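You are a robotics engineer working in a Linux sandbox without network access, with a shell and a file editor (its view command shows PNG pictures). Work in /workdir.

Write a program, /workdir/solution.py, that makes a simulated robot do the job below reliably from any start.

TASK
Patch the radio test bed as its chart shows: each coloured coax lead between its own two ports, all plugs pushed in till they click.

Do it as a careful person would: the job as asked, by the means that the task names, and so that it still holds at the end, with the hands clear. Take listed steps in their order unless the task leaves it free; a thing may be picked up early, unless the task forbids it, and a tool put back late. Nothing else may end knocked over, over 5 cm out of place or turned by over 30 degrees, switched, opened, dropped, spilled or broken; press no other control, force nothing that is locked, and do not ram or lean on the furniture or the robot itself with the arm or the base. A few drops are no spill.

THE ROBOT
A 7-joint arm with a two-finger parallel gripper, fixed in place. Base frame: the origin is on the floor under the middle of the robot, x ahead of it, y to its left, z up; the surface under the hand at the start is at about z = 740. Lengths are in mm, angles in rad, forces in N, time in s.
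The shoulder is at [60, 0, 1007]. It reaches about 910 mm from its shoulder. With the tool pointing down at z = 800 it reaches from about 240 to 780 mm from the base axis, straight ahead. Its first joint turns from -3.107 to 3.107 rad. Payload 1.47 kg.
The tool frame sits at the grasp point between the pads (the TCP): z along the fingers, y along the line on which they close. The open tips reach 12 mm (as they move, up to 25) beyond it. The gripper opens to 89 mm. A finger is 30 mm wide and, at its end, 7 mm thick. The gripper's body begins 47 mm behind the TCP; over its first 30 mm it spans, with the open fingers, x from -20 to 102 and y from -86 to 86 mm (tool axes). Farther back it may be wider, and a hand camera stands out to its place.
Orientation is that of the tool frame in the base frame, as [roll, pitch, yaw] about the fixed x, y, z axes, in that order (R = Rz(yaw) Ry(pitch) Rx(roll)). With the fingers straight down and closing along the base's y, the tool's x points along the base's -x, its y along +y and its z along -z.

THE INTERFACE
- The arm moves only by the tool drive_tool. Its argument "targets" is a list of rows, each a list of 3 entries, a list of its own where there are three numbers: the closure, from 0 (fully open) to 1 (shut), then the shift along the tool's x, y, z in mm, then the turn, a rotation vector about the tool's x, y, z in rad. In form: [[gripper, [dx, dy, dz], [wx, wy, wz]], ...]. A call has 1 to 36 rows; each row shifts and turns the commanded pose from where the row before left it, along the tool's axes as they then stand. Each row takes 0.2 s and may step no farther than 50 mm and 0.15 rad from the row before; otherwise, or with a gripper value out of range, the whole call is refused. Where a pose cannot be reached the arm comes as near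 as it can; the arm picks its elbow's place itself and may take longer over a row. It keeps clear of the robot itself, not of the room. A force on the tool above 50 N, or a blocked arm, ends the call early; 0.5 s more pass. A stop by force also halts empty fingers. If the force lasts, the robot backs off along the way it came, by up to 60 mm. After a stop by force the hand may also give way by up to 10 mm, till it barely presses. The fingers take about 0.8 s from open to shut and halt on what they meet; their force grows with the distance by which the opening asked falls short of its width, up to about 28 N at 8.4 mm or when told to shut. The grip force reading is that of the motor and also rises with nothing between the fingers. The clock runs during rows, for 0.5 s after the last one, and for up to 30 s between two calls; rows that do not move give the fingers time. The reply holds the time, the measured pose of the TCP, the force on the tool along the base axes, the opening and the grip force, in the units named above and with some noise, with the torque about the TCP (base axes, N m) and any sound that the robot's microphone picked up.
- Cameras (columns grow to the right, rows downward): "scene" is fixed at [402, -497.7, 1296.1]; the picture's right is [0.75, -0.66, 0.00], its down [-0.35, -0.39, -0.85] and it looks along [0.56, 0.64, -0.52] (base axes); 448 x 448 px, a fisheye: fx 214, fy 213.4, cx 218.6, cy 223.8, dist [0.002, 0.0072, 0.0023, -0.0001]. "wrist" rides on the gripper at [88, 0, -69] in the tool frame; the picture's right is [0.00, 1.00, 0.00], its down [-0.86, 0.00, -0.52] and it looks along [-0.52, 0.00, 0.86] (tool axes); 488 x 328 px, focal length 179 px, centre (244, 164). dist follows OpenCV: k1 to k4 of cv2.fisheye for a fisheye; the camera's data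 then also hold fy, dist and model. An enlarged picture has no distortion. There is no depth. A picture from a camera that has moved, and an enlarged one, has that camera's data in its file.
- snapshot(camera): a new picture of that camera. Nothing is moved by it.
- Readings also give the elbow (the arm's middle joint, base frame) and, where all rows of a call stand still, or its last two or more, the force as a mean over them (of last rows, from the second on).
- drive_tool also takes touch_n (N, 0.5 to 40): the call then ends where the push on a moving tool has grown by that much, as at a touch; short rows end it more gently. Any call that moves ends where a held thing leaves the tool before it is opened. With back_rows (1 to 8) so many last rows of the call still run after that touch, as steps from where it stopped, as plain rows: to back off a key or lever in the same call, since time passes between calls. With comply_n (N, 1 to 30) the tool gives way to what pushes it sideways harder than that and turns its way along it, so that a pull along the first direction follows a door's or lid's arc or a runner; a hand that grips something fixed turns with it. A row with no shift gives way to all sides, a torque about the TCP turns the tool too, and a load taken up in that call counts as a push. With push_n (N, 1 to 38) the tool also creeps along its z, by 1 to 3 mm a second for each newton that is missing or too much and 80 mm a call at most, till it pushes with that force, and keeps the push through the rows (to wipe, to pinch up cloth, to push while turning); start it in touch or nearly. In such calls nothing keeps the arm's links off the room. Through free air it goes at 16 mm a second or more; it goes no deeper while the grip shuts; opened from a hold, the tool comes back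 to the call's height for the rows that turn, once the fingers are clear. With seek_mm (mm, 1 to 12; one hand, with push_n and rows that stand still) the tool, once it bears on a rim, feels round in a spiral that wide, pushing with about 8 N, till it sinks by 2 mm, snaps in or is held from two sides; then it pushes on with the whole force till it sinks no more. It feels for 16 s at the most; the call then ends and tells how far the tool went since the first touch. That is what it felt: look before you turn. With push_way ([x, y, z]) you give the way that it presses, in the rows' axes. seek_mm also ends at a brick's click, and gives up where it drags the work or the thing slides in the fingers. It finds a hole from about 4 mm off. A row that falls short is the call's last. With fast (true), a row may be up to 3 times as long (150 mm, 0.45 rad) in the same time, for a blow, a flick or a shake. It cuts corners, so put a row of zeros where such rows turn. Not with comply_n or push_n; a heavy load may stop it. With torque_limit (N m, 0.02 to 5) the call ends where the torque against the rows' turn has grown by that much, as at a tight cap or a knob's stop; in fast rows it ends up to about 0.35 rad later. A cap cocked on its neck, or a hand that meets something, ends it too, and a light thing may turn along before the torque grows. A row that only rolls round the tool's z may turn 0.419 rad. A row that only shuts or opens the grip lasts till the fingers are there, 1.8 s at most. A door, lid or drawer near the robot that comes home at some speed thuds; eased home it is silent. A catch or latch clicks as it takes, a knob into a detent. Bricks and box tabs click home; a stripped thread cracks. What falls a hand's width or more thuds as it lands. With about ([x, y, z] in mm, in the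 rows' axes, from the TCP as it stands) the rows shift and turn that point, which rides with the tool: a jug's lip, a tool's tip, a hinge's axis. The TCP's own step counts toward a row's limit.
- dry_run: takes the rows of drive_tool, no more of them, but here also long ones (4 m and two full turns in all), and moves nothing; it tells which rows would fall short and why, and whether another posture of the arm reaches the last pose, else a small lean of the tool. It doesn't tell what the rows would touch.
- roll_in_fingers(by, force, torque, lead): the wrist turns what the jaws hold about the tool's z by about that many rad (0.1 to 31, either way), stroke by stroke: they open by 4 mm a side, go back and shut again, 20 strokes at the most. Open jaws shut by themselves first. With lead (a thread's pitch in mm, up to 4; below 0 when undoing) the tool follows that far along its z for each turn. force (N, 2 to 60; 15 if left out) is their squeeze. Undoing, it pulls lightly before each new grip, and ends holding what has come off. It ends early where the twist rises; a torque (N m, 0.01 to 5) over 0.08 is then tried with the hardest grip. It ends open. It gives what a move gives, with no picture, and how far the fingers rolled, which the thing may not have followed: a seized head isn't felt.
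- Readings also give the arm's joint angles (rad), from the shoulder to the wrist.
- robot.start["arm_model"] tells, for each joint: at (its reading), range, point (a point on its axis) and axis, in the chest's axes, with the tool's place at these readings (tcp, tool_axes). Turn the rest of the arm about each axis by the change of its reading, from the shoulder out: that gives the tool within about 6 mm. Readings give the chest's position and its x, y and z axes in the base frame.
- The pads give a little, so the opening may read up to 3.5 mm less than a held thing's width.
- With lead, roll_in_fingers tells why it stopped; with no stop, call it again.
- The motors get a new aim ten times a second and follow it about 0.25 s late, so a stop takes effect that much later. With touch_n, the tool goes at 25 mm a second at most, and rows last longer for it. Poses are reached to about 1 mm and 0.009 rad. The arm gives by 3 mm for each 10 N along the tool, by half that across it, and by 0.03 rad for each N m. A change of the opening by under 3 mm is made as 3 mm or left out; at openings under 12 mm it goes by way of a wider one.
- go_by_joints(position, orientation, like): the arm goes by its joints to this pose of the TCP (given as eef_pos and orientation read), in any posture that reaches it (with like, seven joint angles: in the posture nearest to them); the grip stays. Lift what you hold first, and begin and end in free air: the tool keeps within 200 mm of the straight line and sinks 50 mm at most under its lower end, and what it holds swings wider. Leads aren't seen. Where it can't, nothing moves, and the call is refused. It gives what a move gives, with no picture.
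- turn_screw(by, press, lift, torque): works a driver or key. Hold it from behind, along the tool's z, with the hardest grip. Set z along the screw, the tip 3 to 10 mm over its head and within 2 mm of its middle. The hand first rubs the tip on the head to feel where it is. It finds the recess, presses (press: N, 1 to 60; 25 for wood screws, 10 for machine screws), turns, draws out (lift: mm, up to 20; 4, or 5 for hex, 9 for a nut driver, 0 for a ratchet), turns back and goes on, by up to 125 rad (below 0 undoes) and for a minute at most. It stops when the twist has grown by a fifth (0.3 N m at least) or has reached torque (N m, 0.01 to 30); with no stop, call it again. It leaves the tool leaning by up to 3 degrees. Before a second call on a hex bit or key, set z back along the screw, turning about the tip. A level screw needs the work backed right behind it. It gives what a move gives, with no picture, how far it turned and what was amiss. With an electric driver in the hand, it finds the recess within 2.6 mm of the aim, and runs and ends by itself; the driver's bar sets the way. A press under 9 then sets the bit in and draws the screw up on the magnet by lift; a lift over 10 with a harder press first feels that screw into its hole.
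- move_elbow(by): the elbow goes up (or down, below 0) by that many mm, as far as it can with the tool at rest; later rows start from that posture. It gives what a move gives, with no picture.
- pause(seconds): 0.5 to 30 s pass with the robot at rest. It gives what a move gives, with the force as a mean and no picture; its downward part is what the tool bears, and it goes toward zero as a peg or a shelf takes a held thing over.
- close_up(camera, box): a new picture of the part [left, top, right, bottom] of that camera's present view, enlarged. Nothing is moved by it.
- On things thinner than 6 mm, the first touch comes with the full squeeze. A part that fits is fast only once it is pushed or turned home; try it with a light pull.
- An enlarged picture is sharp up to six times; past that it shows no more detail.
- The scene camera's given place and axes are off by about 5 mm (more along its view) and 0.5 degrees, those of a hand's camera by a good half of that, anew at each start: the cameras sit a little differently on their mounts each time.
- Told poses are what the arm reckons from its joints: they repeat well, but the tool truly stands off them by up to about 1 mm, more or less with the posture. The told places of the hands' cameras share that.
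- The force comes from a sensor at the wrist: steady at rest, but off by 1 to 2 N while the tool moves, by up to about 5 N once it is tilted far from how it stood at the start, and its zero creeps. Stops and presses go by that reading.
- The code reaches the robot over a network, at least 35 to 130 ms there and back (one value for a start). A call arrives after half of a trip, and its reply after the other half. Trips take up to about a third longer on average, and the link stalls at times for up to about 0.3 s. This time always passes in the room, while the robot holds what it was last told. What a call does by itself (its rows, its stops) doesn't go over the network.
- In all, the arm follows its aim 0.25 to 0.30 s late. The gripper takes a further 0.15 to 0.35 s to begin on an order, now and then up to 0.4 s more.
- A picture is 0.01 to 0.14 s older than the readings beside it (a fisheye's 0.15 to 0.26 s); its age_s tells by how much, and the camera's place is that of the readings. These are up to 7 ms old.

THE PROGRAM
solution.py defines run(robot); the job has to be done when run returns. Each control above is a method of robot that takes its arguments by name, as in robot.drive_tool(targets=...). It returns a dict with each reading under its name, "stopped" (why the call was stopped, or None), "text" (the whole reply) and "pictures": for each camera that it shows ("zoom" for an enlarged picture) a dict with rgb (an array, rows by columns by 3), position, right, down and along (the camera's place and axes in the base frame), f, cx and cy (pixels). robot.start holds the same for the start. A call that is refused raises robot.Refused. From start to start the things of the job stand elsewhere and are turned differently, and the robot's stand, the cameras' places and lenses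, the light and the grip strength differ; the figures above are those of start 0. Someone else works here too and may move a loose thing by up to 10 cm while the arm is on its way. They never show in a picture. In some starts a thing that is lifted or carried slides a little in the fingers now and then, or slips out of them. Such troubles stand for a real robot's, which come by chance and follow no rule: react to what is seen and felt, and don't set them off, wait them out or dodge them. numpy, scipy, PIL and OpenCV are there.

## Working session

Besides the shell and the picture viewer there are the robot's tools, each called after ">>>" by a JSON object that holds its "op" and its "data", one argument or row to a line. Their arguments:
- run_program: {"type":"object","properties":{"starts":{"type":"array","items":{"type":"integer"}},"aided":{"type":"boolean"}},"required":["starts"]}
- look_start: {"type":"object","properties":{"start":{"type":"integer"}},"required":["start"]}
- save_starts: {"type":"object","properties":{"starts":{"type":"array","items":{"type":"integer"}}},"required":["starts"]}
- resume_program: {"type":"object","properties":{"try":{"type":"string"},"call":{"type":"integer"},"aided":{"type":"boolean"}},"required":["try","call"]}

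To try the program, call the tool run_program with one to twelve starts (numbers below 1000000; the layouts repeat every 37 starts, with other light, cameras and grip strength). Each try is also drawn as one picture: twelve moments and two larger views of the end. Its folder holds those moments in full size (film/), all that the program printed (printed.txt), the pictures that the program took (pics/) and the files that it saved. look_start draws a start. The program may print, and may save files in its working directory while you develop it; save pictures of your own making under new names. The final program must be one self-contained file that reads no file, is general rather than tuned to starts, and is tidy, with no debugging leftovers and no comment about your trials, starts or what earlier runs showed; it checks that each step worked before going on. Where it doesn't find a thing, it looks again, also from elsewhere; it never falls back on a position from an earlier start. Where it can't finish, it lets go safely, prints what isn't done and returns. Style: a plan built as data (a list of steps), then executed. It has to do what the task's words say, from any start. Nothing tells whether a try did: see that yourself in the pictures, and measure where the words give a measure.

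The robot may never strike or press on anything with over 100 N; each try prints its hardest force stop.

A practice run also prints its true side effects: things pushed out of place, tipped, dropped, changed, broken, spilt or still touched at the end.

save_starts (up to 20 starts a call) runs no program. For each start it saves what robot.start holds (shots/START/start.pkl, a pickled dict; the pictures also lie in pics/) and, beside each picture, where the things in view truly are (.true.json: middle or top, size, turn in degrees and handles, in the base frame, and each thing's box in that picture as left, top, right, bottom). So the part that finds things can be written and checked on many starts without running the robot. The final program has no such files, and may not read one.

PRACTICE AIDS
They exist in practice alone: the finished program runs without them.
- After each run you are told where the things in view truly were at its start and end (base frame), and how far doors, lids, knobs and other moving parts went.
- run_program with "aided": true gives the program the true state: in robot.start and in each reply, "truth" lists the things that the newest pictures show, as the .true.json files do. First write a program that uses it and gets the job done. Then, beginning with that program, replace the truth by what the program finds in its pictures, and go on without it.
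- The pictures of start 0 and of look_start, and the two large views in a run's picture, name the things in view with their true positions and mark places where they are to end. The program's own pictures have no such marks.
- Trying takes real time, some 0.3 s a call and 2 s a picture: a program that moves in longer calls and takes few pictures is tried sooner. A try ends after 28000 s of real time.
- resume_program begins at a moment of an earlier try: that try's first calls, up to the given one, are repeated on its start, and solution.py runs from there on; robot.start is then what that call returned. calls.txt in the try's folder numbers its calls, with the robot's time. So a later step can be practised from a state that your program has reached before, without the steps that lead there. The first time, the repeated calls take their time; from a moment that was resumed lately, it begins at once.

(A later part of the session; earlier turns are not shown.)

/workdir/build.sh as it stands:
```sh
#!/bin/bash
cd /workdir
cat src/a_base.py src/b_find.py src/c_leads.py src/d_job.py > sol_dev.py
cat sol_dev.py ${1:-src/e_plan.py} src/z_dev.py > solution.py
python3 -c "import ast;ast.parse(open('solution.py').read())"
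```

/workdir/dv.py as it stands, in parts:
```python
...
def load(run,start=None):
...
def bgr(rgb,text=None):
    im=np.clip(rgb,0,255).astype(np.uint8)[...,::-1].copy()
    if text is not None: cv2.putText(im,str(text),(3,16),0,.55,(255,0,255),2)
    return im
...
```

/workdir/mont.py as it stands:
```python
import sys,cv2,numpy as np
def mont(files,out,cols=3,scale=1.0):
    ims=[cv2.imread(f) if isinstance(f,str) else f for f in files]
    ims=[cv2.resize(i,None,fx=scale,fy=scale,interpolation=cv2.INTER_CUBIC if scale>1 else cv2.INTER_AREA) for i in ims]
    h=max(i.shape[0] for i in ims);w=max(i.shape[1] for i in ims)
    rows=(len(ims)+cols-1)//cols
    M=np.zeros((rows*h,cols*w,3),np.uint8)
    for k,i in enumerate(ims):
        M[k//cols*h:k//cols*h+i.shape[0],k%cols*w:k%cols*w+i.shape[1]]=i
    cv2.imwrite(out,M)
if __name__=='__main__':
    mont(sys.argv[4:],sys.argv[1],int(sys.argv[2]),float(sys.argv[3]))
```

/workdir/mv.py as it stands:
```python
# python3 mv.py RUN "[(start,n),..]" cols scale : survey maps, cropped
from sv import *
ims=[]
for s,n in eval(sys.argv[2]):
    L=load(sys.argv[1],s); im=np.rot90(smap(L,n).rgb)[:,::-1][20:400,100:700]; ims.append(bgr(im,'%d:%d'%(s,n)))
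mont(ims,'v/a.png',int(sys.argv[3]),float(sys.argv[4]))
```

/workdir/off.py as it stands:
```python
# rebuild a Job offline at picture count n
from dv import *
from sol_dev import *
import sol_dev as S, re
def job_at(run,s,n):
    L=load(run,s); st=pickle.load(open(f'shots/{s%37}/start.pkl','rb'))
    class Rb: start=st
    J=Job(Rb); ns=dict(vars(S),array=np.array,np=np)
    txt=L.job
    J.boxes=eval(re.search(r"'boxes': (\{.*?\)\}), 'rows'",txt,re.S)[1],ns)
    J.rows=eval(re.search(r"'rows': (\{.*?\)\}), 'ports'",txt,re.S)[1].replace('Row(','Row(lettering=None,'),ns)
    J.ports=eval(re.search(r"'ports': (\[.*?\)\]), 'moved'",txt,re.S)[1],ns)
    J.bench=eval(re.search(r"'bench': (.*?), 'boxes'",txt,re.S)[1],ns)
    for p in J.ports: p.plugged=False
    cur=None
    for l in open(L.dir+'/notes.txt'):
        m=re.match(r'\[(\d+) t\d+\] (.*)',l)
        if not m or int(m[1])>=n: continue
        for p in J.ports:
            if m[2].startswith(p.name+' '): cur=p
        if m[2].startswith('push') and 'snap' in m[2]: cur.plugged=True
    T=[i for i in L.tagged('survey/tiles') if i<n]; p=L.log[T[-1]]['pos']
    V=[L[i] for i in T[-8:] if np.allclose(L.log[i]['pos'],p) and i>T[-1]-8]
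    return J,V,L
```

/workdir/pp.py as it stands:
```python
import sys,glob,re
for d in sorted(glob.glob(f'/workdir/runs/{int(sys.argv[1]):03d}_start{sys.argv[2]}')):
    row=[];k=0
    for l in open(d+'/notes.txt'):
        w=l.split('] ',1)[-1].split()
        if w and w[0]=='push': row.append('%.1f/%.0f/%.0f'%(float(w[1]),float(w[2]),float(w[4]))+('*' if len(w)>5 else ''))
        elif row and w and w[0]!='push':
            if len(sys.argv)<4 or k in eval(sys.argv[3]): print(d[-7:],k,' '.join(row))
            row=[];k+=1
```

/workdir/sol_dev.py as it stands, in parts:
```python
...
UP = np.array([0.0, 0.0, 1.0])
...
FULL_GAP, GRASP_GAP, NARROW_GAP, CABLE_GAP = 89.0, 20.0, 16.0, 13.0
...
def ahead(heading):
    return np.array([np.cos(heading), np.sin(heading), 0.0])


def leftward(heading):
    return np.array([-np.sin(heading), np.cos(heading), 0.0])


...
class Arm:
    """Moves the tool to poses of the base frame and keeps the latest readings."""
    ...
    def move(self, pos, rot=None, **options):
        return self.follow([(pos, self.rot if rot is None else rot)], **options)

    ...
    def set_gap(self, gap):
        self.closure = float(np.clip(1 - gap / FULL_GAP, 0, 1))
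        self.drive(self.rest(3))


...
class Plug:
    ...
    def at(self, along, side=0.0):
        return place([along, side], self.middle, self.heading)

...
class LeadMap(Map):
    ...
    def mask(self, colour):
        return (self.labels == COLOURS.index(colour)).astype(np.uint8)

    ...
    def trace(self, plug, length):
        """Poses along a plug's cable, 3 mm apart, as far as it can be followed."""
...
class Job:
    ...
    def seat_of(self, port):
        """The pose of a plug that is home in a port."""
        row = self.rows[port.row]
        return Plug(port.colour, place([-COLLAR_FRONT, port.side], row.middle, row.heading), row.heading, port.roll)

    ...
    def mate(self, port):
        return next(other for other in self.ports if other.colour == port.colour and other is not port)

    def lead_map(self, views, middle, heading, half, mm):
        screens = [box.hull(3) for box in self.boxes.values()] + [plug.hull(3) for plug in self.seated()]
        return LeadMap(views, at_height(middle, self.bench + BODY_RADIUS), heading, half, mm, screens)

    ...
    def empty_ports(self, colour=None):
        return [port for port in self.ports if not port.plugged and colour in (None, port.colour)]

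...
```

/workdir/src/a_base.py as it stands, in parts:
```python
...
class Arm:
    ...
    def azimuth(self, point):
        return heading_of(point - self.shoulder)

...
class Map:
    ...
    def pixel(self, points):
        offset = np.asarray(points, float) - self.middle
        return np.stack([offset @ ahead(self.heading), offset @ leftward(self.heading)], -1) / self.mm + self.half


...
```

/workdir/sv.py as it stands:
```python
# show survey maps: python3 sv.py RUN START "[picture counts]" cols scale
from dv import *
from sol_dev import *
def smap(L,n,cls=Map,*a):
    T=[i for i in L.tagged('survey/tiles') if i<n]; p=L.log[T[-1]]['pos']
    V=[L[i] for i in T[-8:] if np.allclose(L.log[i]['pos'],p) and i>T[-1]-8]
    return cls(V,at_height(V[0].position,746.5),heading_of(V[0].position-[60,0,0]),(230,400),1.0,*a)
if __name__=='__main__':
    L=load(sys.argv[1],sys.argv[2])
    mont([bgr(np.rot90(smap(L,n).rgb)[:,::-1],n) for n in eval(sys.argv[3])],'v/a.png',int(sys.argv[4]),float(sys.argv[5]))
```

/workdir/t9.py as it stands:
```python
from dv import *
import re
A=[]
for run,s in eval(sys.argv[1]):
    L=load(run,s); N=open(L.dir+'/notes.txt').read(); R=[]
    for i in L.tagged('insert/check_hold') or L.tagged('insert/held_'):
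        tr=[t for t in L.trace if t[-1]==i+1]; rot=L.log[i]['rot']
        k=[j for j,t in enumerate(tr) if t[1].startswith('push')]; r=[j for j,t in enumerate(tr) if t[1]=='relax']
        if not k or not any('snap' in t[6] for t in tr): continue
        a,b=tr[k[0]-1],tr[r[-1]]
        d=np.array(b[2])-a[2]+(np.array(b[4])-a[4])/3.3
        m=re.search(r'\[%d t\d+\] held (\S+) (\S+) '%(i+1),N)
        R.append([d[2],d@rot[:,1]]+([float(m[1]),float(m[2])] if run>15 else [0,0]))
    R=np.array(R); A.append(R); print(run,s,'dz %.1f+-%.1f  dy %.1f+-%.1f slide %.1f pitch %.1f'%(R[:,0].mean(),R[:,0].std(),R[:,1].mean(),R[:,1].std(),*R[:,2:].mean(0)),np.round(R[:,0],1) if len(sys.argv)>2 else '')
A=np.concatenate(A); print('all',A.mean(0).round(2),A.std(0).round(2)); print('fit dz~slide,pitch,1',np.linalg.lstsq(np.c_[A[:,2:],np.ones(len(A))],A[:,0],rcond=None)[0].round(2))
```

```bash
cd /workdir; python3 sm.py 20 | cut -c1-150 | head -150
```

```text
== 020_start119 [189 t763] real time 840.981
   [72 t173] receiver B green [521, -530] -0.6 [] 0 hard
   [72 t173] draw 24 19 111 [447, -450] [357, -493] [466, -518] G(0.4,0.0, lift=0.6)
   [118 t356] IN 1 yellow [457, 44] -0.0 [G(0.0,0.0)] 8 crowdedhard
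   [118 t356] draw 24 19 48 [408, 47] [359, 57] [400, 31] G(0.0,0.0, lift=0.6)
   F 12 19 14 15 12 23 14 22 13 19 15 11
== 020_start157 [149 t644] real time 721.752
   F 9 15 11 20 20 12 13 14 11 16 12 17
== 020_start195 [149 t642] real time 735.140
   [49 t118] IN 1 yellow [346, 419] 1.2 [G(0.1,0.0)] 6 
   F 13 20 10 15 14 12 11 15 11 16 12 18
== 020_start270 [170 t730] real time 792.429
   [72 t189] receiver B green [533, -439] -0.4 [] 0 hard
   [72 t189] draw 24 19 39 [502, -421] [459, -395] [494, -413] G(0.3,0.0, lift=0.6)
   F 18 12 11 19 13 21 12 16 11 16 22 13
== 020_start308 [181 t721] real time 818.892
   [65 t92] receiver B green [787, 136] 0.3 [G(0.1,0.0)] 4 
   [110 t333] IN 3 blue [368, 461] 0.9 [G(0.0,13)] 2 hard
   [110 t333] draw 24 19 39 [346, 427] [312, 390] [348, 407] G(0.0,0.0, lift=0.6)
   [135 t455] OUT 3 purple [397, 322] 1.0 [G(0.0,0.0)] 8 crowded
   F 15 25 10 12 13 26 12 22 11 21 12 11
== 020_start346 [164 t705] real time 822.364
   [86 t306] OUT 2 orange [519, 199] 0.7 [G(0.0,0.0)] 7 crowdedhard
   [86 t306] draw 24 19 201 [509, 33] [571, -44] [529, 152] G(0.0,0.0, lift=0.6)
   [93 t338] OUT 2 orange [515, 117] 1.1 [G(0.0,0.0)] 8 crowdedhard
   [93 t338] draw 24 19 75 [494, 42] [497, -57] [505, 17] G(0.0,0.0, lift=0.6)
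   [136 t562] IN 1 yellow [300, 376] 0.7 [G(0.0,0.0)] 8 crowded
   [154 t651] IN 2 red [386, 349] -0.0 [G(0.3,0.0)] 5 
   F 13 11 14 23 11 22 14 11 13 23 13 21
== 020_start385 [157 t712] real time 784.679
   [41 t72] receiver B green [706, 11] 0.0 [G(0.1,0.0)] 7 
   [104 t414] OUT 3 purple [424, 178] 1.0 [G(0.0,0.0)] 8 crowdedhard
   [104 t414] draw 24 19 39 [405, 142] [393, 115] [394, 153] G(0.0,0.0, lift=0.6)
   F 11 18 22 13 16 19 14 24 12 13 24 11
== 020_start428 [198 t763] real time 847.382
   [61 t96] receiver A purple [898, 116] 0.2 [] 0 hard
   [61 t96] draw 11 19 174 [732, 125] [587, 46] [757, 84] G(0.4,0.0, lift=0.6)
   [100 t231] transmitter A red [258, 741] 1.1 [] 0 hard
   [100 t231] draw 24 19 111 [235, 634] [135, 625] [216, 701] G(0.4,0.0, lift=0.6)
   [107 t263] transmitter A red [198, 715] 0.7 [G(0.1,0.0)] 5 
   [143 t454] IN 1 yellow [390, 218] -0.1 [G(0.0,0.0)] 8 crowded
   [143 t464] touch 4.1 [0.0, 0.9, -0.7]
   F 11 22 15 13 13 23 16 14 17 16 11 16
== 020_start43 [156 t667] real time 762.301
   [40 t68] receiver A purple [770, 50] -0.1 [G(0.1,0.0)] 7 
   [58 t160] receiver B green [742, 117] 0.0 [G(0.1,0.0)] 7 
   [94 t333] transmitter C blue [159, 714] 1.5 [G(0.1,0.0)] 6 
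   [103 t380] IN 3 blue [408, 480] 1.0 [] 0 crowdedhard
   [103 t380] draw 24 19 75 [361, 424] [287, 531] [356, 502] G(0.0,0.0, lift=0.6)
   F 13 15 15 14 14 13 9 12 10 19 22 16
== 020_start44 [872 t1347] real time 1269.457
   [85 t334] OUT 3 purple [363, 288] 1.0 [G(0.0,0.0)] 8 crowdedhard
   [85 t334] draw 11 19 192 [402, 135] [566, 116] [420, 240] G(0.0,0.0, lift=0.6)
   [92 t372] OUT 3 purple [568, 202] 0.8 [] 0 hard
   [92 t372] SETBACK the purple plug cannot be taken where it lies
   [99 t382] OUT 3 purple [568, 202] 0.8 [] 0 hard
   [99 t382] SETBACK the purple plug cannot be taken where it lies
   [106 t391] OUT 3 purple [568, 202] 0.8 [] 0 hard
   [106 t391] SETBACK the purple plug cannot be taken where it lies
   [131 t502] OUT 3 purple [568, 201] 0.8 [] 0 hard
   [131 t502] SETBACK the purple plug cannot be taken where it lies
   [156 t614] OUT 3 purple [568, 202] 0.8 [] 0 hard
   [156 t614] SETBACK the purple plug cannot be taken where it lies
   [164 t647] lettering 0.4 [-0.3, -8.2]
   [164 t647] SETBACK the receiver is not where it was measured
   [167 t668] receiver [611, 181, 780] 0.8 0.9
   [236 t817] SETBACK no loose purple plug was found
   [300 t874] SETBACK no loose purple plug was found
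   [350 t918] SETBACK no loose purple plug was found
   [400 t956] SETBACK no loose purple plug was found
   [450 t996] SETBACK no loose purple plug was found
   [500 t1034] SETBACK no loose purple plug was found
   [550 t1072] SETBACK no loose purple plug was found
   [614 t1132] SETBACK no loose purple plug was found
   [664 t1170] SETBACK no loose purple plug was found
   [714 t1207] SETBACK no loose purple plug was found
   [764 t1248] SETBACK no loose purple plug was found
   [814 t1285] SETBACK no loose purple plug was found
   [864 t1323] SETBACK no loose purple plug was found
   F 13X(-7) 13X(-7) 15 16X(-8) 12X(-8) 24 12 12 15 14 20 14 14 15X(-7) 13 23
   inspect -1.5 -1.5 -3.5 -0.5 -3.0 -2.0 -2.0 -2.0 -2.5 -3.0 -1.0 -2.0 -2.0 -3.0 0.00 -4.0 -2.0 -2.0 -2.0 -2.0 -2.5 -0.5 -1.0 -2.0 -2.5 0.00 -3.0 -2.0
== 020_start444 [187 t745] real time 800.716
   [57 t93] transmitter A red [94, 750] 1.3 [] 0 hard
   [57 t93] draw 24 19 66 [81, 686] [43, 621] [66, 682] G(0.4,0.0, lift=0.6)
   [154 t600] SETBACK the yellow plug is no longer where it was seen
   [161 t616] IN 1 yellow [56, 300] -0.8 [] 0 hard
   [161 t616] SETBACK the yellow plug cannot be taken where it lies
   F 12 21 12 13 10 23 13 15 15 13 11 16
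== 020_start79 [236 t883] real time 1016.020
   [41 t72] transmitter C blue [153, 627] 1.3 [G(0.1,0.0)] 6 
   [81 t177] receiver A purple [811, 51] 0.4 [] 0 hard
   [81 t177] draw 24 19 66 [751, 29] [694, -19] [751, 14] G(0.4,0.0, lift=0.6)
   [110 t218] receiver A purple [774, -18] 0.0 [G(0.1,0.0)] 7 
   [119 t284] OUT 3 purple [508, 232] 0.3 [G(0.1,0.0)] 7 
   [130 t412] SETBACK the green plug did not click into OUT 1
   [201 t691] transmitter A red [174, 473] 1.2 [G(0.0,0.0)] 8 crowdedhard
   [201 t691] draw 11 19 66 [156, 410] [228, 262] [211, 325] G(0.0,0.0, lift=0.6)
   [229 t866] lettering 1.0 [0.2, 1.7]
   F 10 19 13X(-8) 13X(-7) 10 13 14X(-7) 14X(-7) 13X(-7) 13X(-7) 18X(-7) 13X(-5) 14X(-7) 11 14 14 14 15 11 10 20
```

```bash
cd /workdir && python3 sm.py 20 44 v | cut -c1-130 | head -62 | grep -v pinched; python3 mv.py 20 "[(44,34),(44,76),(44,85),(44,92),(44,156),(44,185)]" 3 1.0
```

```text
== 020_start44 [872 t1347] real time 1269.457
   [4 t23] bench 740 [3.2, 2.9, 3.4]
   [7 t31] transmitter [193, 608, 780] 0.7 1.0
   [11 t38] emulator [345, 462, 780] 0.6 1.0
   [14 t42] emulator [451, 335, 780] 0.6 1.0
   [18 t48] receiver [607, 193, 780] 0.7 1.0
   [33 t65] covers {}
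   [33 t65] order ['green', 'red', 'purple', 'blue', 'yellow', 'orange']
   [40 t72] receiver B green [636, 80] 0.0 [G(0.0,0.0)] 8 
   [49 t134] OUT 1 green [402, 319] 1.1 [G(0.0,0.0)] 8 
   [58 t196] transmitter A red [82, 636] 1.5 [G(0.0,0.0)] 8 
   [67 t243] IN 2 red [318, 399] -0.0 [G(0.0,0.0)] 8 
   [76 t287] receiver A purple [601, 45] 0.0 [G(0.0,0.0)] 8 
   [85 t334] OUT 3 purple [363, 288] 1.0 [G(0.0,0.0)] 8 crowdedhard
   [85 t334] draw 11 19 192 [402, 135] [566, 116] [420, 240] G(0.0,0.0, lift=0.6)
   [92 t372] OUT 3 purple [568, 202] 0.8 [] 0 hard
   [92 t372] SETBACK the purple plug cannot be taken where it lies
   [99 t382] OUT 3 purple [568, 202] 0.8 [] 0 hard
   [99 t382] SETBACK the purple plug cannot be taken where it lies
   [106 t391] OUT 3 purple [568, 202] 0.8 [] 0 hard
   [106 t391] SETBACK the purple plug cannot be taken where it lies
   [113 t401] transmitter C blue [12, 601] 1.4 [G(0.0,0.0)] 8 
   [122 t452] IN 3 blue [248, 355] 0.4 [G(0.0,0.0)] 8 
   [131 t502] OUT 3 purple [568, 201] 0.8 [] 0 hard
   [131 t502] SETBACK the purple plug cannot be taken where it lies
   [138 t512] IN 1 yellow [284, 299] 0.2 [G(0.0,0.0)] 8 
   [147 t562] transmitter B yellow [4.5, 485] 1.8 [G(0.0,0.0)] 8 
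   [156 t614] OUT 3 purple [568, 202] 0.8 [] 0 hard
   [156 t614] SETBACK the purple plug cannot be taken where it lies
   [163 t624] receiver C orange [556, 3.1] 0.0 [G(0.0,0.0)] 8 
   [164 t647] lettering 0.4 [-0.3, -8.2]
   [164 t647] SETBACK the receiver is not where it was measured
   [167 t668] receiver [611, 181, 780] 0.8 0.9
   [175 t681] receiver C orange [554, -29] 0.0 [G(0.0,0.0)] 8 
   [184 t738] OUT 2 orange [340, 227] 1.8 [G(0.0,0.0)] 8 
   [236 t817] SETBACK no loose purple plug was found
   [250 t838] covers {}
   [250 t838] order ['purple']
   [300 t874] SETBACK no loose purple plug was found
   [350 t918] SETBACK no loose purple plug was found
   [400 t956] SETBACK no loose purple plug was found
   [450 t996] SETBACK no loose purple plug was found
   [500 t1034] SETBACK no loose purple plug was found
   [550 t1072] SETBACK no loose purple plug was found
   [564 t1093] covers {}
   [564 t1093] order ['purple']
   [614 t1132] SETBACK no loose purple plug was found
   [664 t1170] SETBACK no loose purple plug was found
   [714 t1207] SETBACK no loose purple plug was found
```

View /workdir/v/a.png

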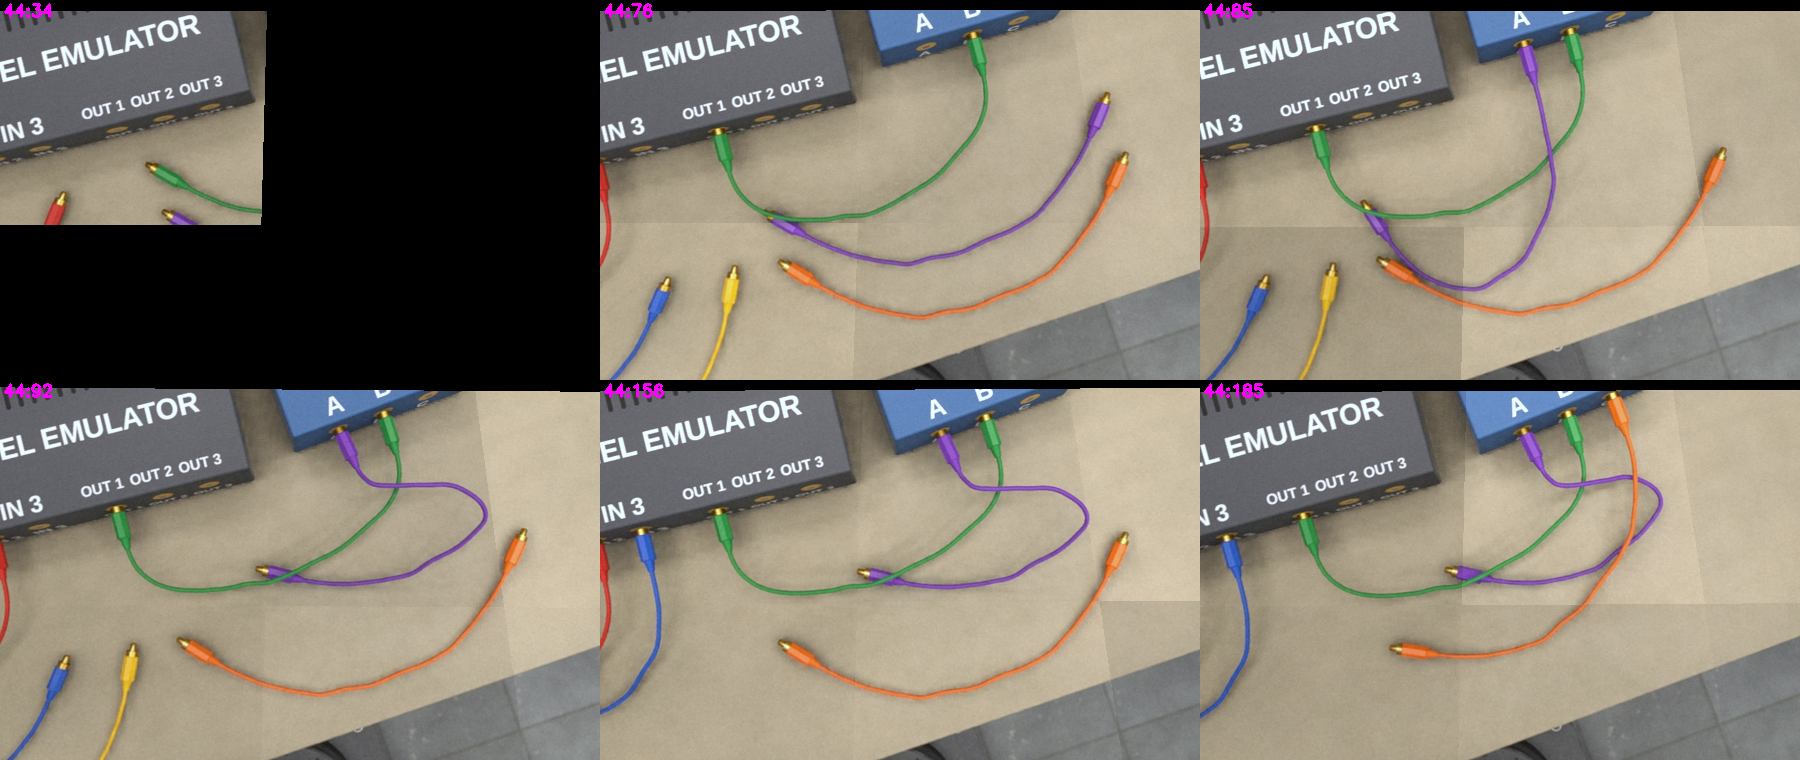

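```bash
cd /workdir && python3 - <<'E'
from dv import *
L=load(20,44)
for t in L.trace:
    if 322<t[0]<366 and t[1] not in ('push_home',): print('%.1f'%t[0],t[1],t[2],t[4],t[5],t[6],t[7],t[8])
E
python3 pp.py 20 44 "[0,1,2,3,4,5,13,14]"; python3 pp.py 20 79 "range(0,14)"; grep -h "held\|letter" runs/020_start79/notes.txt | head -12;  python3 t9.py "((20,44),(20,79))" v
```

```text
324.4 relax [561.0, 214.7, 799.9] [0.3, -0.1, -2.6] 12.8  None 78
325.9 let_go [561.0, 214.6, 800.8] [0.2, -0.1, -0.6] 20.0  None 78
327.3 let_go [561.5, 213.9, 850.1] [-0.1, 0.0, 0.1] 20.0  None 78
330.3 travel [357.6, 146.6, 1249.1] [-0.4, -0.4, 0.5] 20.0  None 78
334.5 travel [318.8, 209.7, 887.2] [0.3, 0.2, -0.3] 20.0  None 84
340.5 travel [405.3, 136.4, 851.2] [0.1, -0.1, -0.1] 20.0  None 85
341.5 move [405.4, 137.3, 850.1] [0.2, -0.1, 0.0] 20.0  None 85
345.9 move [406.3, 137.3, 765.5] [-0.2, -0.2, 0.8] 20.0  stopped in row 18: the force on the tool changed by as much as was asked; the commanded pose now lies on the row's line, as far along as the tool got 85
347.1 touch [406.6, 137.4, 765.5] [-0.4, -0.3, 2.8] 20.0  None 85
348.2 pinch [406.5, 137.3, 765.5] [0.2, -0.2, 0.5] 20.0  None 85
349.8 pinch [406.5, 137.4, 765.6] [0.3, -0.1, 0.2] 3.6  None 85
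357.6 draw_free [568.4, 114.8, 779.0] [-0.4, 0.1, 0.0] 3.2  None 85
358.8 move [568.3, 115.4, 766.6] [-0.2, 0.0, 0.1] 3.2  None 85
360.4 let_go [568.7, 115.1, 767.2] [0.0, -0.2, -0.1] 20.4  None 85
361.9 let_go [567.9, 115.6, 849.1] [-1.2, 1.5, -2.3] 20.4  None 85
start44 0 3.4/0/-0 3.8/4/1 3.9/8/2 4.0/13/3
start44 1 2.1/-0/-0 3.8/2/-0 3.9/7/2 4.0/13/4
start44 2 2.9/-0/-0 4.0/2/-1 5.6/7/2 6.5/9/2 7.3/12/3 8.1/15/2 11.3/14/2*
start44 3 3.0/0/0 3.1/3/0 3.1/8/3 3.3/16/5
start44 4 2.6/-0/0 3.3/4/1 3.4/8/3 3.4/12/4
start44 5 2.3/0/-0 3.6/3/-0 4.3/7/1 4.8/12/3 5.5/15/4 6.6/18/4 7.3/22/4 7.8/24/4 11.4/21/1*
start44 13 1.7/-0/-0 4.0/1/0 4.1/6/2 4.2/11/3 4.2/15/3
start44 14 2.6/-0/0 4.8/1/0 5.8/4/2 6.2/6/1 7.5/9/2 9.2/12/3 10.9/12/2 12.3/13/1*
start79 0 2.5/0/0 4.4/2/1 5.5/5/1 6.5/8/2 7.4/10/3 10.1/10/2*
start79 1 3.4/0/0 4.9/2/2 5.9/6/3 6.4/9/3 7.7/12/3 8.3/16/5 9.0/19/4 12.6/16/1*
start79 2 2.4/-0/-0 3.8/3/0 3.8/8/2 4.0/13/4
start79 3 1.7/0/0 3.9/2/0 4.0/7/2 4.1/13/4
start79 4 2.3/0/-0 4.8/2/-0 5.6/5/1 6.8/8/2 7.5/10/2 9.9/10/1 11.4/10/0*
start79 5 2.3/0/0 4.9/2/1 5.9/5/2 6.9/8/2 7.7/11/3 9.4/13/3 11.4/13/1*
start79 6 2.8/0/0 4.0/2/0 4.1/9/2 4.2/14/4
start79 7 2.6/0/-0 3.8/4/1 3.8/8/3 3.9/14/4
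start79 8 1.9/-0/-0 3.7/2/0 3.8/7/1 3.9/13/4
start79 9 2.5/0/-0 3.7/2/0 3.8/9/2 3.9/13/4
start79 10 2.6/-0/0 4.0/2/-0 3.9/9/3 4.0/12/2 4.1/18/5
start79 11 2.0/-0/-0 4.0/2/1 4.1/7/4 4.3/13/5
start79 12 2.7/-0/0 3.8/2/-0 3.9/9/3 3.9/14/5
start79 13 2.6/0/0 3.7/2/1 5.2/6/2 6.0/8/3 6.9/11/3 9.1/11/2 11.0/11/1*
[42 t94] lettering 0.972 [0.3, -1.2]
[43 t94] held -1.070 2.773 0.877
[51 t136] lettering 0.996 [0.3, -0.1]
[52 t136] held -1.600 2.177 0.967
[111 t242] lettering 0.986 [0.2, 0.5]
[112 t242] held -1.130 1.341 0.946
[120 t301] lettering 0.993 [0.4, 0.9]
[121 t301] held -2.070 0.138 0.942
[129 t345] lettering 0.995 [-0.1, -1.1]
[130 t345] held -1.330 1.421 0.948
[145 t464] lettering 0.990 [-0.1, 0.1]
[146 t464] held 0.070 0.321 0.927
20 44 dz -0.0+-1.1  dy -1.0+-0.7 slide -0.5 pitch 2.3 [ 1.3  1.3  0.2 -1.1 -0.2  1.3  0.2 -0.8 -0.4 -2.5  0.2]
20 79 dz -0.2+-0.5  dy -0.8+-0.4 slide -0.9 pitch 0.9 [ 0.1 -0.3 -0.9  0.1 -0.3 -0.5 -0.5 -0.5  0.9 -0.8  0.3  0. ]
all [-0.12 -0.88 -0.73  1.57] [0.84 0.56 0.71 1.26]
fit dz~slide,pitch,1 [0.48 0.14 0.  ]
```

```bash
cd /workdir && grep -n "OUT 1\|emulator\|SETB\|bench" runs/020_start79/notes.txt | cut -c1-130; python3 - <<'E'
from dv import *
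import sol_dev as S
L=load(20,79)
def show(n,h):
    prev=None
    for t in L.trace:
        if t[-1]==n and t[1] in('move','insert','push_home','relax'):
            if prev and ((prev[1] in('move','insert') and t[1]=='push_home') or (prev[1]=='relax' and t[1]!='relax')):
                p=np.array(prev[2]); print(n,prev[1],'side %.1f z %.1f along %.1f'%(p@S.leftward(h),p[2],p@S.ahead(h)),prev[4])
        if t[-1]==n: prev=t
    p=np.array(prev[2])
show(130,0.77); show(146,0.77)
for t in L.trace:
    if t[-1]==146 and t[1] in ('relax','push_home'): p=np.array(t[2]); print(t[1],'side %.1f z %.1f'%(p@S.leftward(.77),p[2]),t[4])
E
grep -n "" runs/020_start44/calls.txt | awk -F'[ :]+' '$0 ~ /36[0-6]\./' | head; head -3 runs/020_start44/calls.txt
```

```text
1:[5 t25] bench 740.500 [0.85, 2.05, 1.25]
3:[12 t38] emulator [401.96, 386.44, 780.5] 0.748 1.000
4:[15 t42] emulator [515.25, 265.11, 780.5] 0.748 1.000
82:[128 t325] OUT 1 green [389.91, 281.71, 747.0] 1.450 [Grip(tilt=0.0, back=0.0, lift=1.5)] 8 
125:[130 t412] SETBACK the green plug did not click into OUT 1
126:[133 t431] emulator [402.06, 386.37, 780.5] 0.746 1.000
127:[136 t434] emulator [514.98, 265.51, 780.5] 0.748 1.000
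143:[153 t489] OUT 1 green [406.72, 235.34, 747.0] 1.496 [Grip(tilt=0.0, back=0.0, lift=1.5)] 8 
264:[234 t875] inspect OUT 1 -1.500
130 move side -123.2 z 799.7 along 522.1 [-0.0, 0.0, -0.4]
130 relax side -123.6 z 799.2 along 526.6 [-0.6, -0.8, -0.4]
130 move side -123.2 z 798.2 along 523.5 [0.1, -0.2, -0.4]
130 relax side -123.9 z 797.5 along 526.3 [-0.7, -0.9, -0.7]
130 move side -123.1 z 801.8 along 522.4 [-0.0, -0.2, -0.2]
130 relax side -123.4 z 801.3 along 526.4 [-0.7, -0.8, -0.6]
130 move side -123.2 z 795.5 along 522.1 [0.1, -0.1, -0.2]
130 relax side -123.6 z 796.2 along 526.3 [-0.5, -0.7, -0.5]
130 move side -123.4 z 803.3 along 522.3 [-0.1, -0.2, -0.4]
130 relax side -121.9 z 803.2 along 526.6 [-0.4, -1.0, -0.3]
130 move side -120.7 z 798.0 along 522.6 [0.1, -0.4, -0.3]
130 relax side -121.3 z 799.2 along 528.5 [0.6, 0.4, 1.6]
130 move side -125.0 z 798.1 along 522.5 [-0.1, -0.2, -0.4]
130 relax side -125.7 z 797.7 along 526.4 [-1.2, -1.5, -0.7]
146 move side -363.7 z 800.2 along 546.2 [-0.1, -0.4, -0.1]
push_home side -363.2 z 800.2 [-1.3, 0.3, 0.4]
push_home side -363.1 z 800.1 [-3.1, -0.2, 0.7]
push_home side -363.3 z 800.4 [-6.4, -1.7, 2.1]
push_home side -363.4 z 800.6 [-8.4, -3.8, 3.3]
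push_home side -363.2 z 800.6 [-9.8, -5.8, 3.0]
push_home side -363.4 z 800.5 [-9.2, -6.4, 1.5]
push_home side -363.5 z 800.4 [-9.6, -6.9, 0.6]
relax side -363.5 z 800.0 [-3.4, -0.6, 0.6]
relax side -363.5 z 800.0 [-1.0, 0.2, -0.3]
267:267 360.4 s drive_tool
268:268 361.9 s drive_tool
1 2.0 s drive_tool
2 8.2 s drive_tool
3 8.2 s snapshot
```

```bash
cd /workdir && python3 - <<'E'
from dv import *
import sol_dev as S
L=load(20,79)
h=0.748
for n in (130,155):
  prev=None
  for t in L.trace:
    if t[-1]==n and t[1] in('move','insert','push_home','relax'):
        if prev and ((prev[1] in('move','insert') and t[1]=='push_home')) or n==155 and t[1]=='relax':
            p=np.array(prev[2]); print(n,prev[1],'side %.1f z %.1f along %.1f'%(p@S.leftward(h),p[2],p@S.ahead(h)),prev[4])
    if t[-1]==n: prev=t
E
grep -h "letter" runs/020_start79/notes.txt | cut -c1-60 | tr '\n' ';'; echo; grep -h "^\[15[345] " runs/020_start79/notes.txt | grep -v push; grep -h "^\[1\(28\|29\|30\) " runs/020_start79/notes.txt | grep -v "push\|depth"; python3 dv.py 20 79 3 1.0 "[14,128,153,129,154,135]"
```

```text
130 move side -111.7 z 799.7 along 524.7 [-0.0, 0.0, -0.4]
130 move side -111.6 z 798.2 along 526.1 [0.1, -0.2, -0.4]
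130 move side -111.5 z 801.8 along 525.0 [-0.0, -0.2, -0.2]
130 move side -111.7 z 795.5 along 524.7 [0.1, -0.1, -0.2]
130 move side -111.8 z 803.3 along 524.8 [-0.1, -0.2, -0.4]
130 move side -109.1 z 798.0 along 525.2 [0.1, -0.4, -0.3]
130 move side -113.5 z 798.1 along 525.1 [-0.1, -0.2, -0.4]
155 move side -110.3 z 800.3 along 525.3 [-0.1, -0.4, -0.2]
155 push_home side -109.7 z 800.4 along 535.7 [-10.7, -10.1, 1.6]
[42 t94] lettering 0.972 [0.3, -1.2];[51 t136] lettering 0.996 [0.3, -0.1];[111 t242] lettering 0.986 [0.2, 0.5];[120 t301] lettering 0.993 [0.4, 0.9];[129 t345] lettering 0.995 [-0.1, -1.1];[145 t464] lettering 0.990 [-0.1, 0.1];[154 t506] lettering 0.992 [0.1, 0.1];[163 t553] lettering 0.995 [-0.2, -0.6];[172 t601] lettering 0.971 [0.2, -0.1];[187 t656] lettering 0.996 [0.1, 0.5];[209 t745] lettering 0.988 [-0.6, -0.3];[218 t797] lettering 0.991 [0.4, 0.3];[227 t843] lettering 0.992 [0.2, 0.4];[229 t866] lettering 1.001 [0.2, 1.7];[231 t870] lettering 1.001 [0.1, 0.3];[233 t874] lettering 0.998 [0.0, -0.4];[235 t878] lettering 1.001 [-0.6, -0.8];
[153 t489] OUT 1 green [406.72, 235.34, 747.0] 1.496 [Grip(tilt=0.0, back=0.0, lift=1.5)] 8 
[153 t496] touch -0.100 [0.73, -0.65, -1.6]
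[153 t499] pinched 12.900 1.000
[153 t503] lifted [-0.2, -0.2, -0.4]
[153 t506] carried [-0.23, -0.25, -0.28] 12.900
[154 t506] lettering 0.992 [0.1, 0.1]
[155 t506] held -0.200 -0.057 0.895
[155 t520] depth -0.846 [-1.27, -0.34, -1.0]
[128 t325] OUT 1 green [389.91, 281.71, 747.0] 1.450 [Grip(tilt=0.0, back=0.0, lift=1.5)] 8 
[128 t334] touch 0.000 [0.41, 0.45, -1.5]
[128 t337] pinched 12.900 1.000
[128 t341] lifted [0.2, 0.1, -0.5]
[128 t345] carried [0.06, -0.12, -0.4] 12.900
[129 t345] lettering 0.995 [-0.1, -1.1]
[130 t345] held -1.330 1.421 0.948
[130 t412] SETBACK the green plug did not click into OUT 1
```

View /workdir/v/a.png

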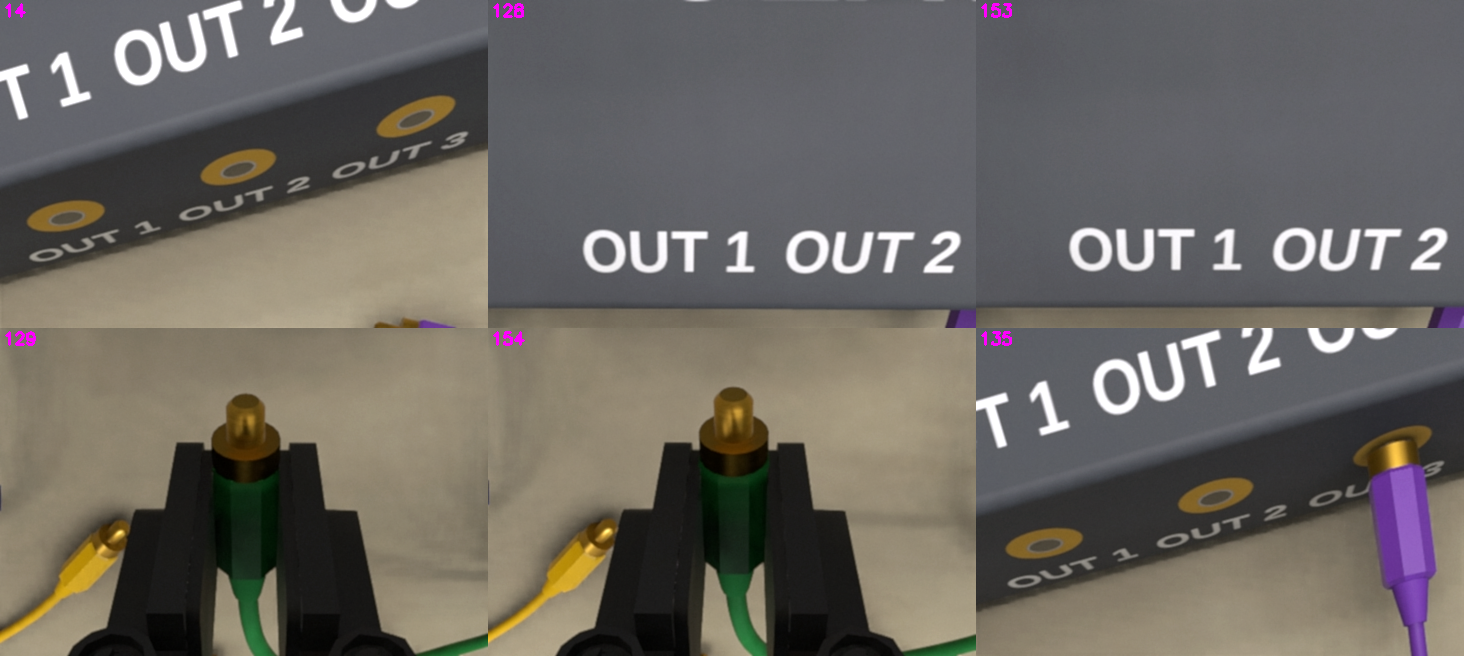

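```bash
cd /workdir && cat > exp3.py <<'E'


def run(robot):
    arm = Arm(robot)
    arm.closure = 1 - GRASP_GAP / FULL_GAP
    print(arm.pos, arm.force)
    robot.snapshot(camera="wrist")
    robot.close_up(camera="wrist", box=[160, 120, 330, 234])
    for _ in range(3):
        arm.move(arm.pos + 8 * UP, step=4, settle=2)
        print(arm.pos, arm.force)
    arm.set_gap(50)
    print(arm.pos, arm.force)
    robot.close_up(camera="wrist", box=[160, 120, 330, 234])
E
cat sol_dev.py exp3.py > solution.py
```

```text
(no output)
```

>>> {"op": "resume_program", "data": {
  "try": "020_start44",
  "call": 268
}}

```text
start 44: the program ran to its end; ended at 370 s after 7 calls; force stops 0; side effects: none; picture: runs/021_start44/film.png
truly, at the start (base frame, mm): red coax lead middle [155.0, 473.0, 743.0]; red coax plug middle [81.0, 634.0, 746.0], turned -4.0 degrees; red coax plug middle [316.0, 400.0, 746.0], turned -86.0 degrees; yellow coax lead middle [109.0, 339.0, 743.0]; yellow coax plug middle [4.0, 482.0, 746.0], turned 8.0 degrees; yellow coax plug middle [282.0, 300.0, 746.0], turned -74.0 degrees; blue coax lead middle [81.0, 437.0, 743.0]; blue coax plug middle [11.0, 599.0, 746.0], turned -5.0 degrees; blue coax plug middle [241.0, 360.0, 746.0], turned -87.0 degrees; green coax lead middle [473.0, 155.0, 743.0]; green coax plug middle [400.0, 316.0, 746.0], turned -4.0 degrees; green coax plug middle [634.0, 81.0, 746.0], turned -86.0 degrees; orange coax lead middle [394.0, 82.0, 743.0]; orange coax plug middle [326.0, 245.0, 746.0], turned -6.0 degrees; orange coax plug middle [554.0, 4.0, 746.0], turned -88.0 degrees; purple coax lead middle [438.0, 119.0, 743.0]
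truly, at the end (base frame, mm): red coax lead middle [181.0, 484.0, 767.0]; red coax plug middle [150.0, 628.0, 780.0], turned -47.0 degrees; red coax plug middle [331.0, 451.0, 780.0], turned -51.0 degrees; yellow coax lead middle [109.0, 339.0, 743.0]; yellow coax plug middle [4.0, 482.0, 746.0], turned 8.0 degrees; yellow coax plug middle [282.0, 300.0, 746.0], turned -74.0 degrees; blue coax lead middle [81.0, 437.0, 743.0]; blue coax plug middle [11.0, 599.0, 746.0], turned -5.0 degrees; blue coax plug middle [241.0, 360.0, 746.0], turned -87.0 degrees; green coax lead middle [441.0, 218.0, 766.0]; green coax plug middle [408.0, 359.0, 780.0], turned -49.0 degrees; green coax plug middle [593.0, 183.0, 779.0], turned -50.0 degrees; orange coax lead middle [394.0, 82.0, 743.0]; orange coax plug middle [326.0, 245.0, 746.0], turned -6.0 degrees; orange coax plug middle [554.0, 4.0, 746.0], turned -88.0 degrees; purple coax lead middle [521.0, 137.0, 773.0]
[568.  115.6 849.2] [-1.2  1.5 -2.3]
[568.5 115.8 857.5] [-1.52  1.35 -2.33]
[567.8 115.8 864.8] [-2.09  2.23 -3.44]
[566.8 116.5 871.7] [-2.68  3.04 -4.69]
[566.7 117.  870.3] [-0.35  0.22 -0.63]
```

```bash
cd /workdir && ./build.sh; ls runs/021_start44/pics; python3 - <<'E'
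import glob,cv2
from mont import mont
mont([cv2.imread(f) for f in sorted(glob.glob('/workdir/runs/021_start44/pics/*.png')) if 'scene' not in f][-3:],'v/a.png',3,1.0)
E
```

```text
307_wrist.json
307_wrist.png
308_zoom.json
308_zoom.png
314_zoom.json
314_zoom.png
```

View /workdir/v/a.png

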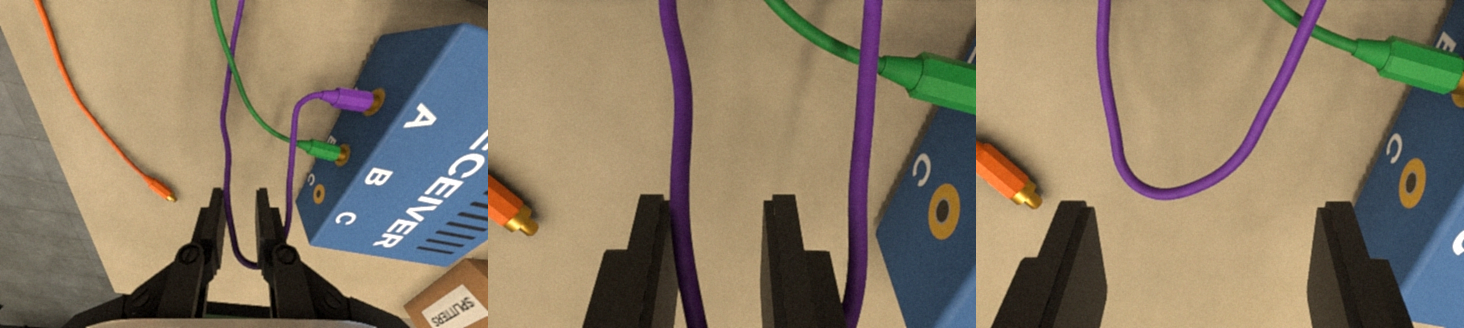

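```bash
cd /workdir && cat > t24.py <<'E'
from off import *
J,V,L=job_at(20,44,236)
print([ (i,L.log[i]['tag'][-30:]) for i in (185,191,229,230,235)])
port=J.empty_ports('purple')[0]
cam=V[0].position
f=J.lead_map(V,cam,J.arm.azimuth(cam),(250,460),1.0)
seat=J.seat_of(J.mate(port))
seen = cam + (seat.middle - cam) * (f.middle[2] - cam[2]) / (seat.middle[2] - cam[2])
tr=f.trace(replace(seat,middle=seen),310); print(len(tr))
im=bgr(f.rgb)
own=f.mask('purple'); own5=cv2.morphologyEx(own,cv2.MORPH_CLOSE,np.ones((5,5)))
th=cv2.distanceTransform(own5,cv2.DIST_L2,5); print(th.max())
im2=im.copy(); im2[own>0]=(255,0,255)
for p in tr: cv2.circle(im,tuple(f.pixel(p.middle).round().astype(int).tolist()),1,(0,0,255))
cv2.circle(im,tuple(f.pixel(replace(seat,middle=seen).at(-24)).round().astype(int).tolist()),2,(255,255,0))
cv2.imwrite('v/a.png',cv2.resize(np.hstack([im[250:560,150:420],im2[250:560,150:420]]),None,fx=2.5,fy=2.5))
E
python3 t24.py
```

```text
[(185, 'onnect/insert/check_hold/frame'), (191, 'se_end/find_plugs/survey/tiles'), (229, 'se_end/find_plugs/survey/tiles'), (230, 'lugs/follow_cable/survey/tiles'), (235, 'lugs/follow_cable/survey/tiles')]
0
4.9968996
```

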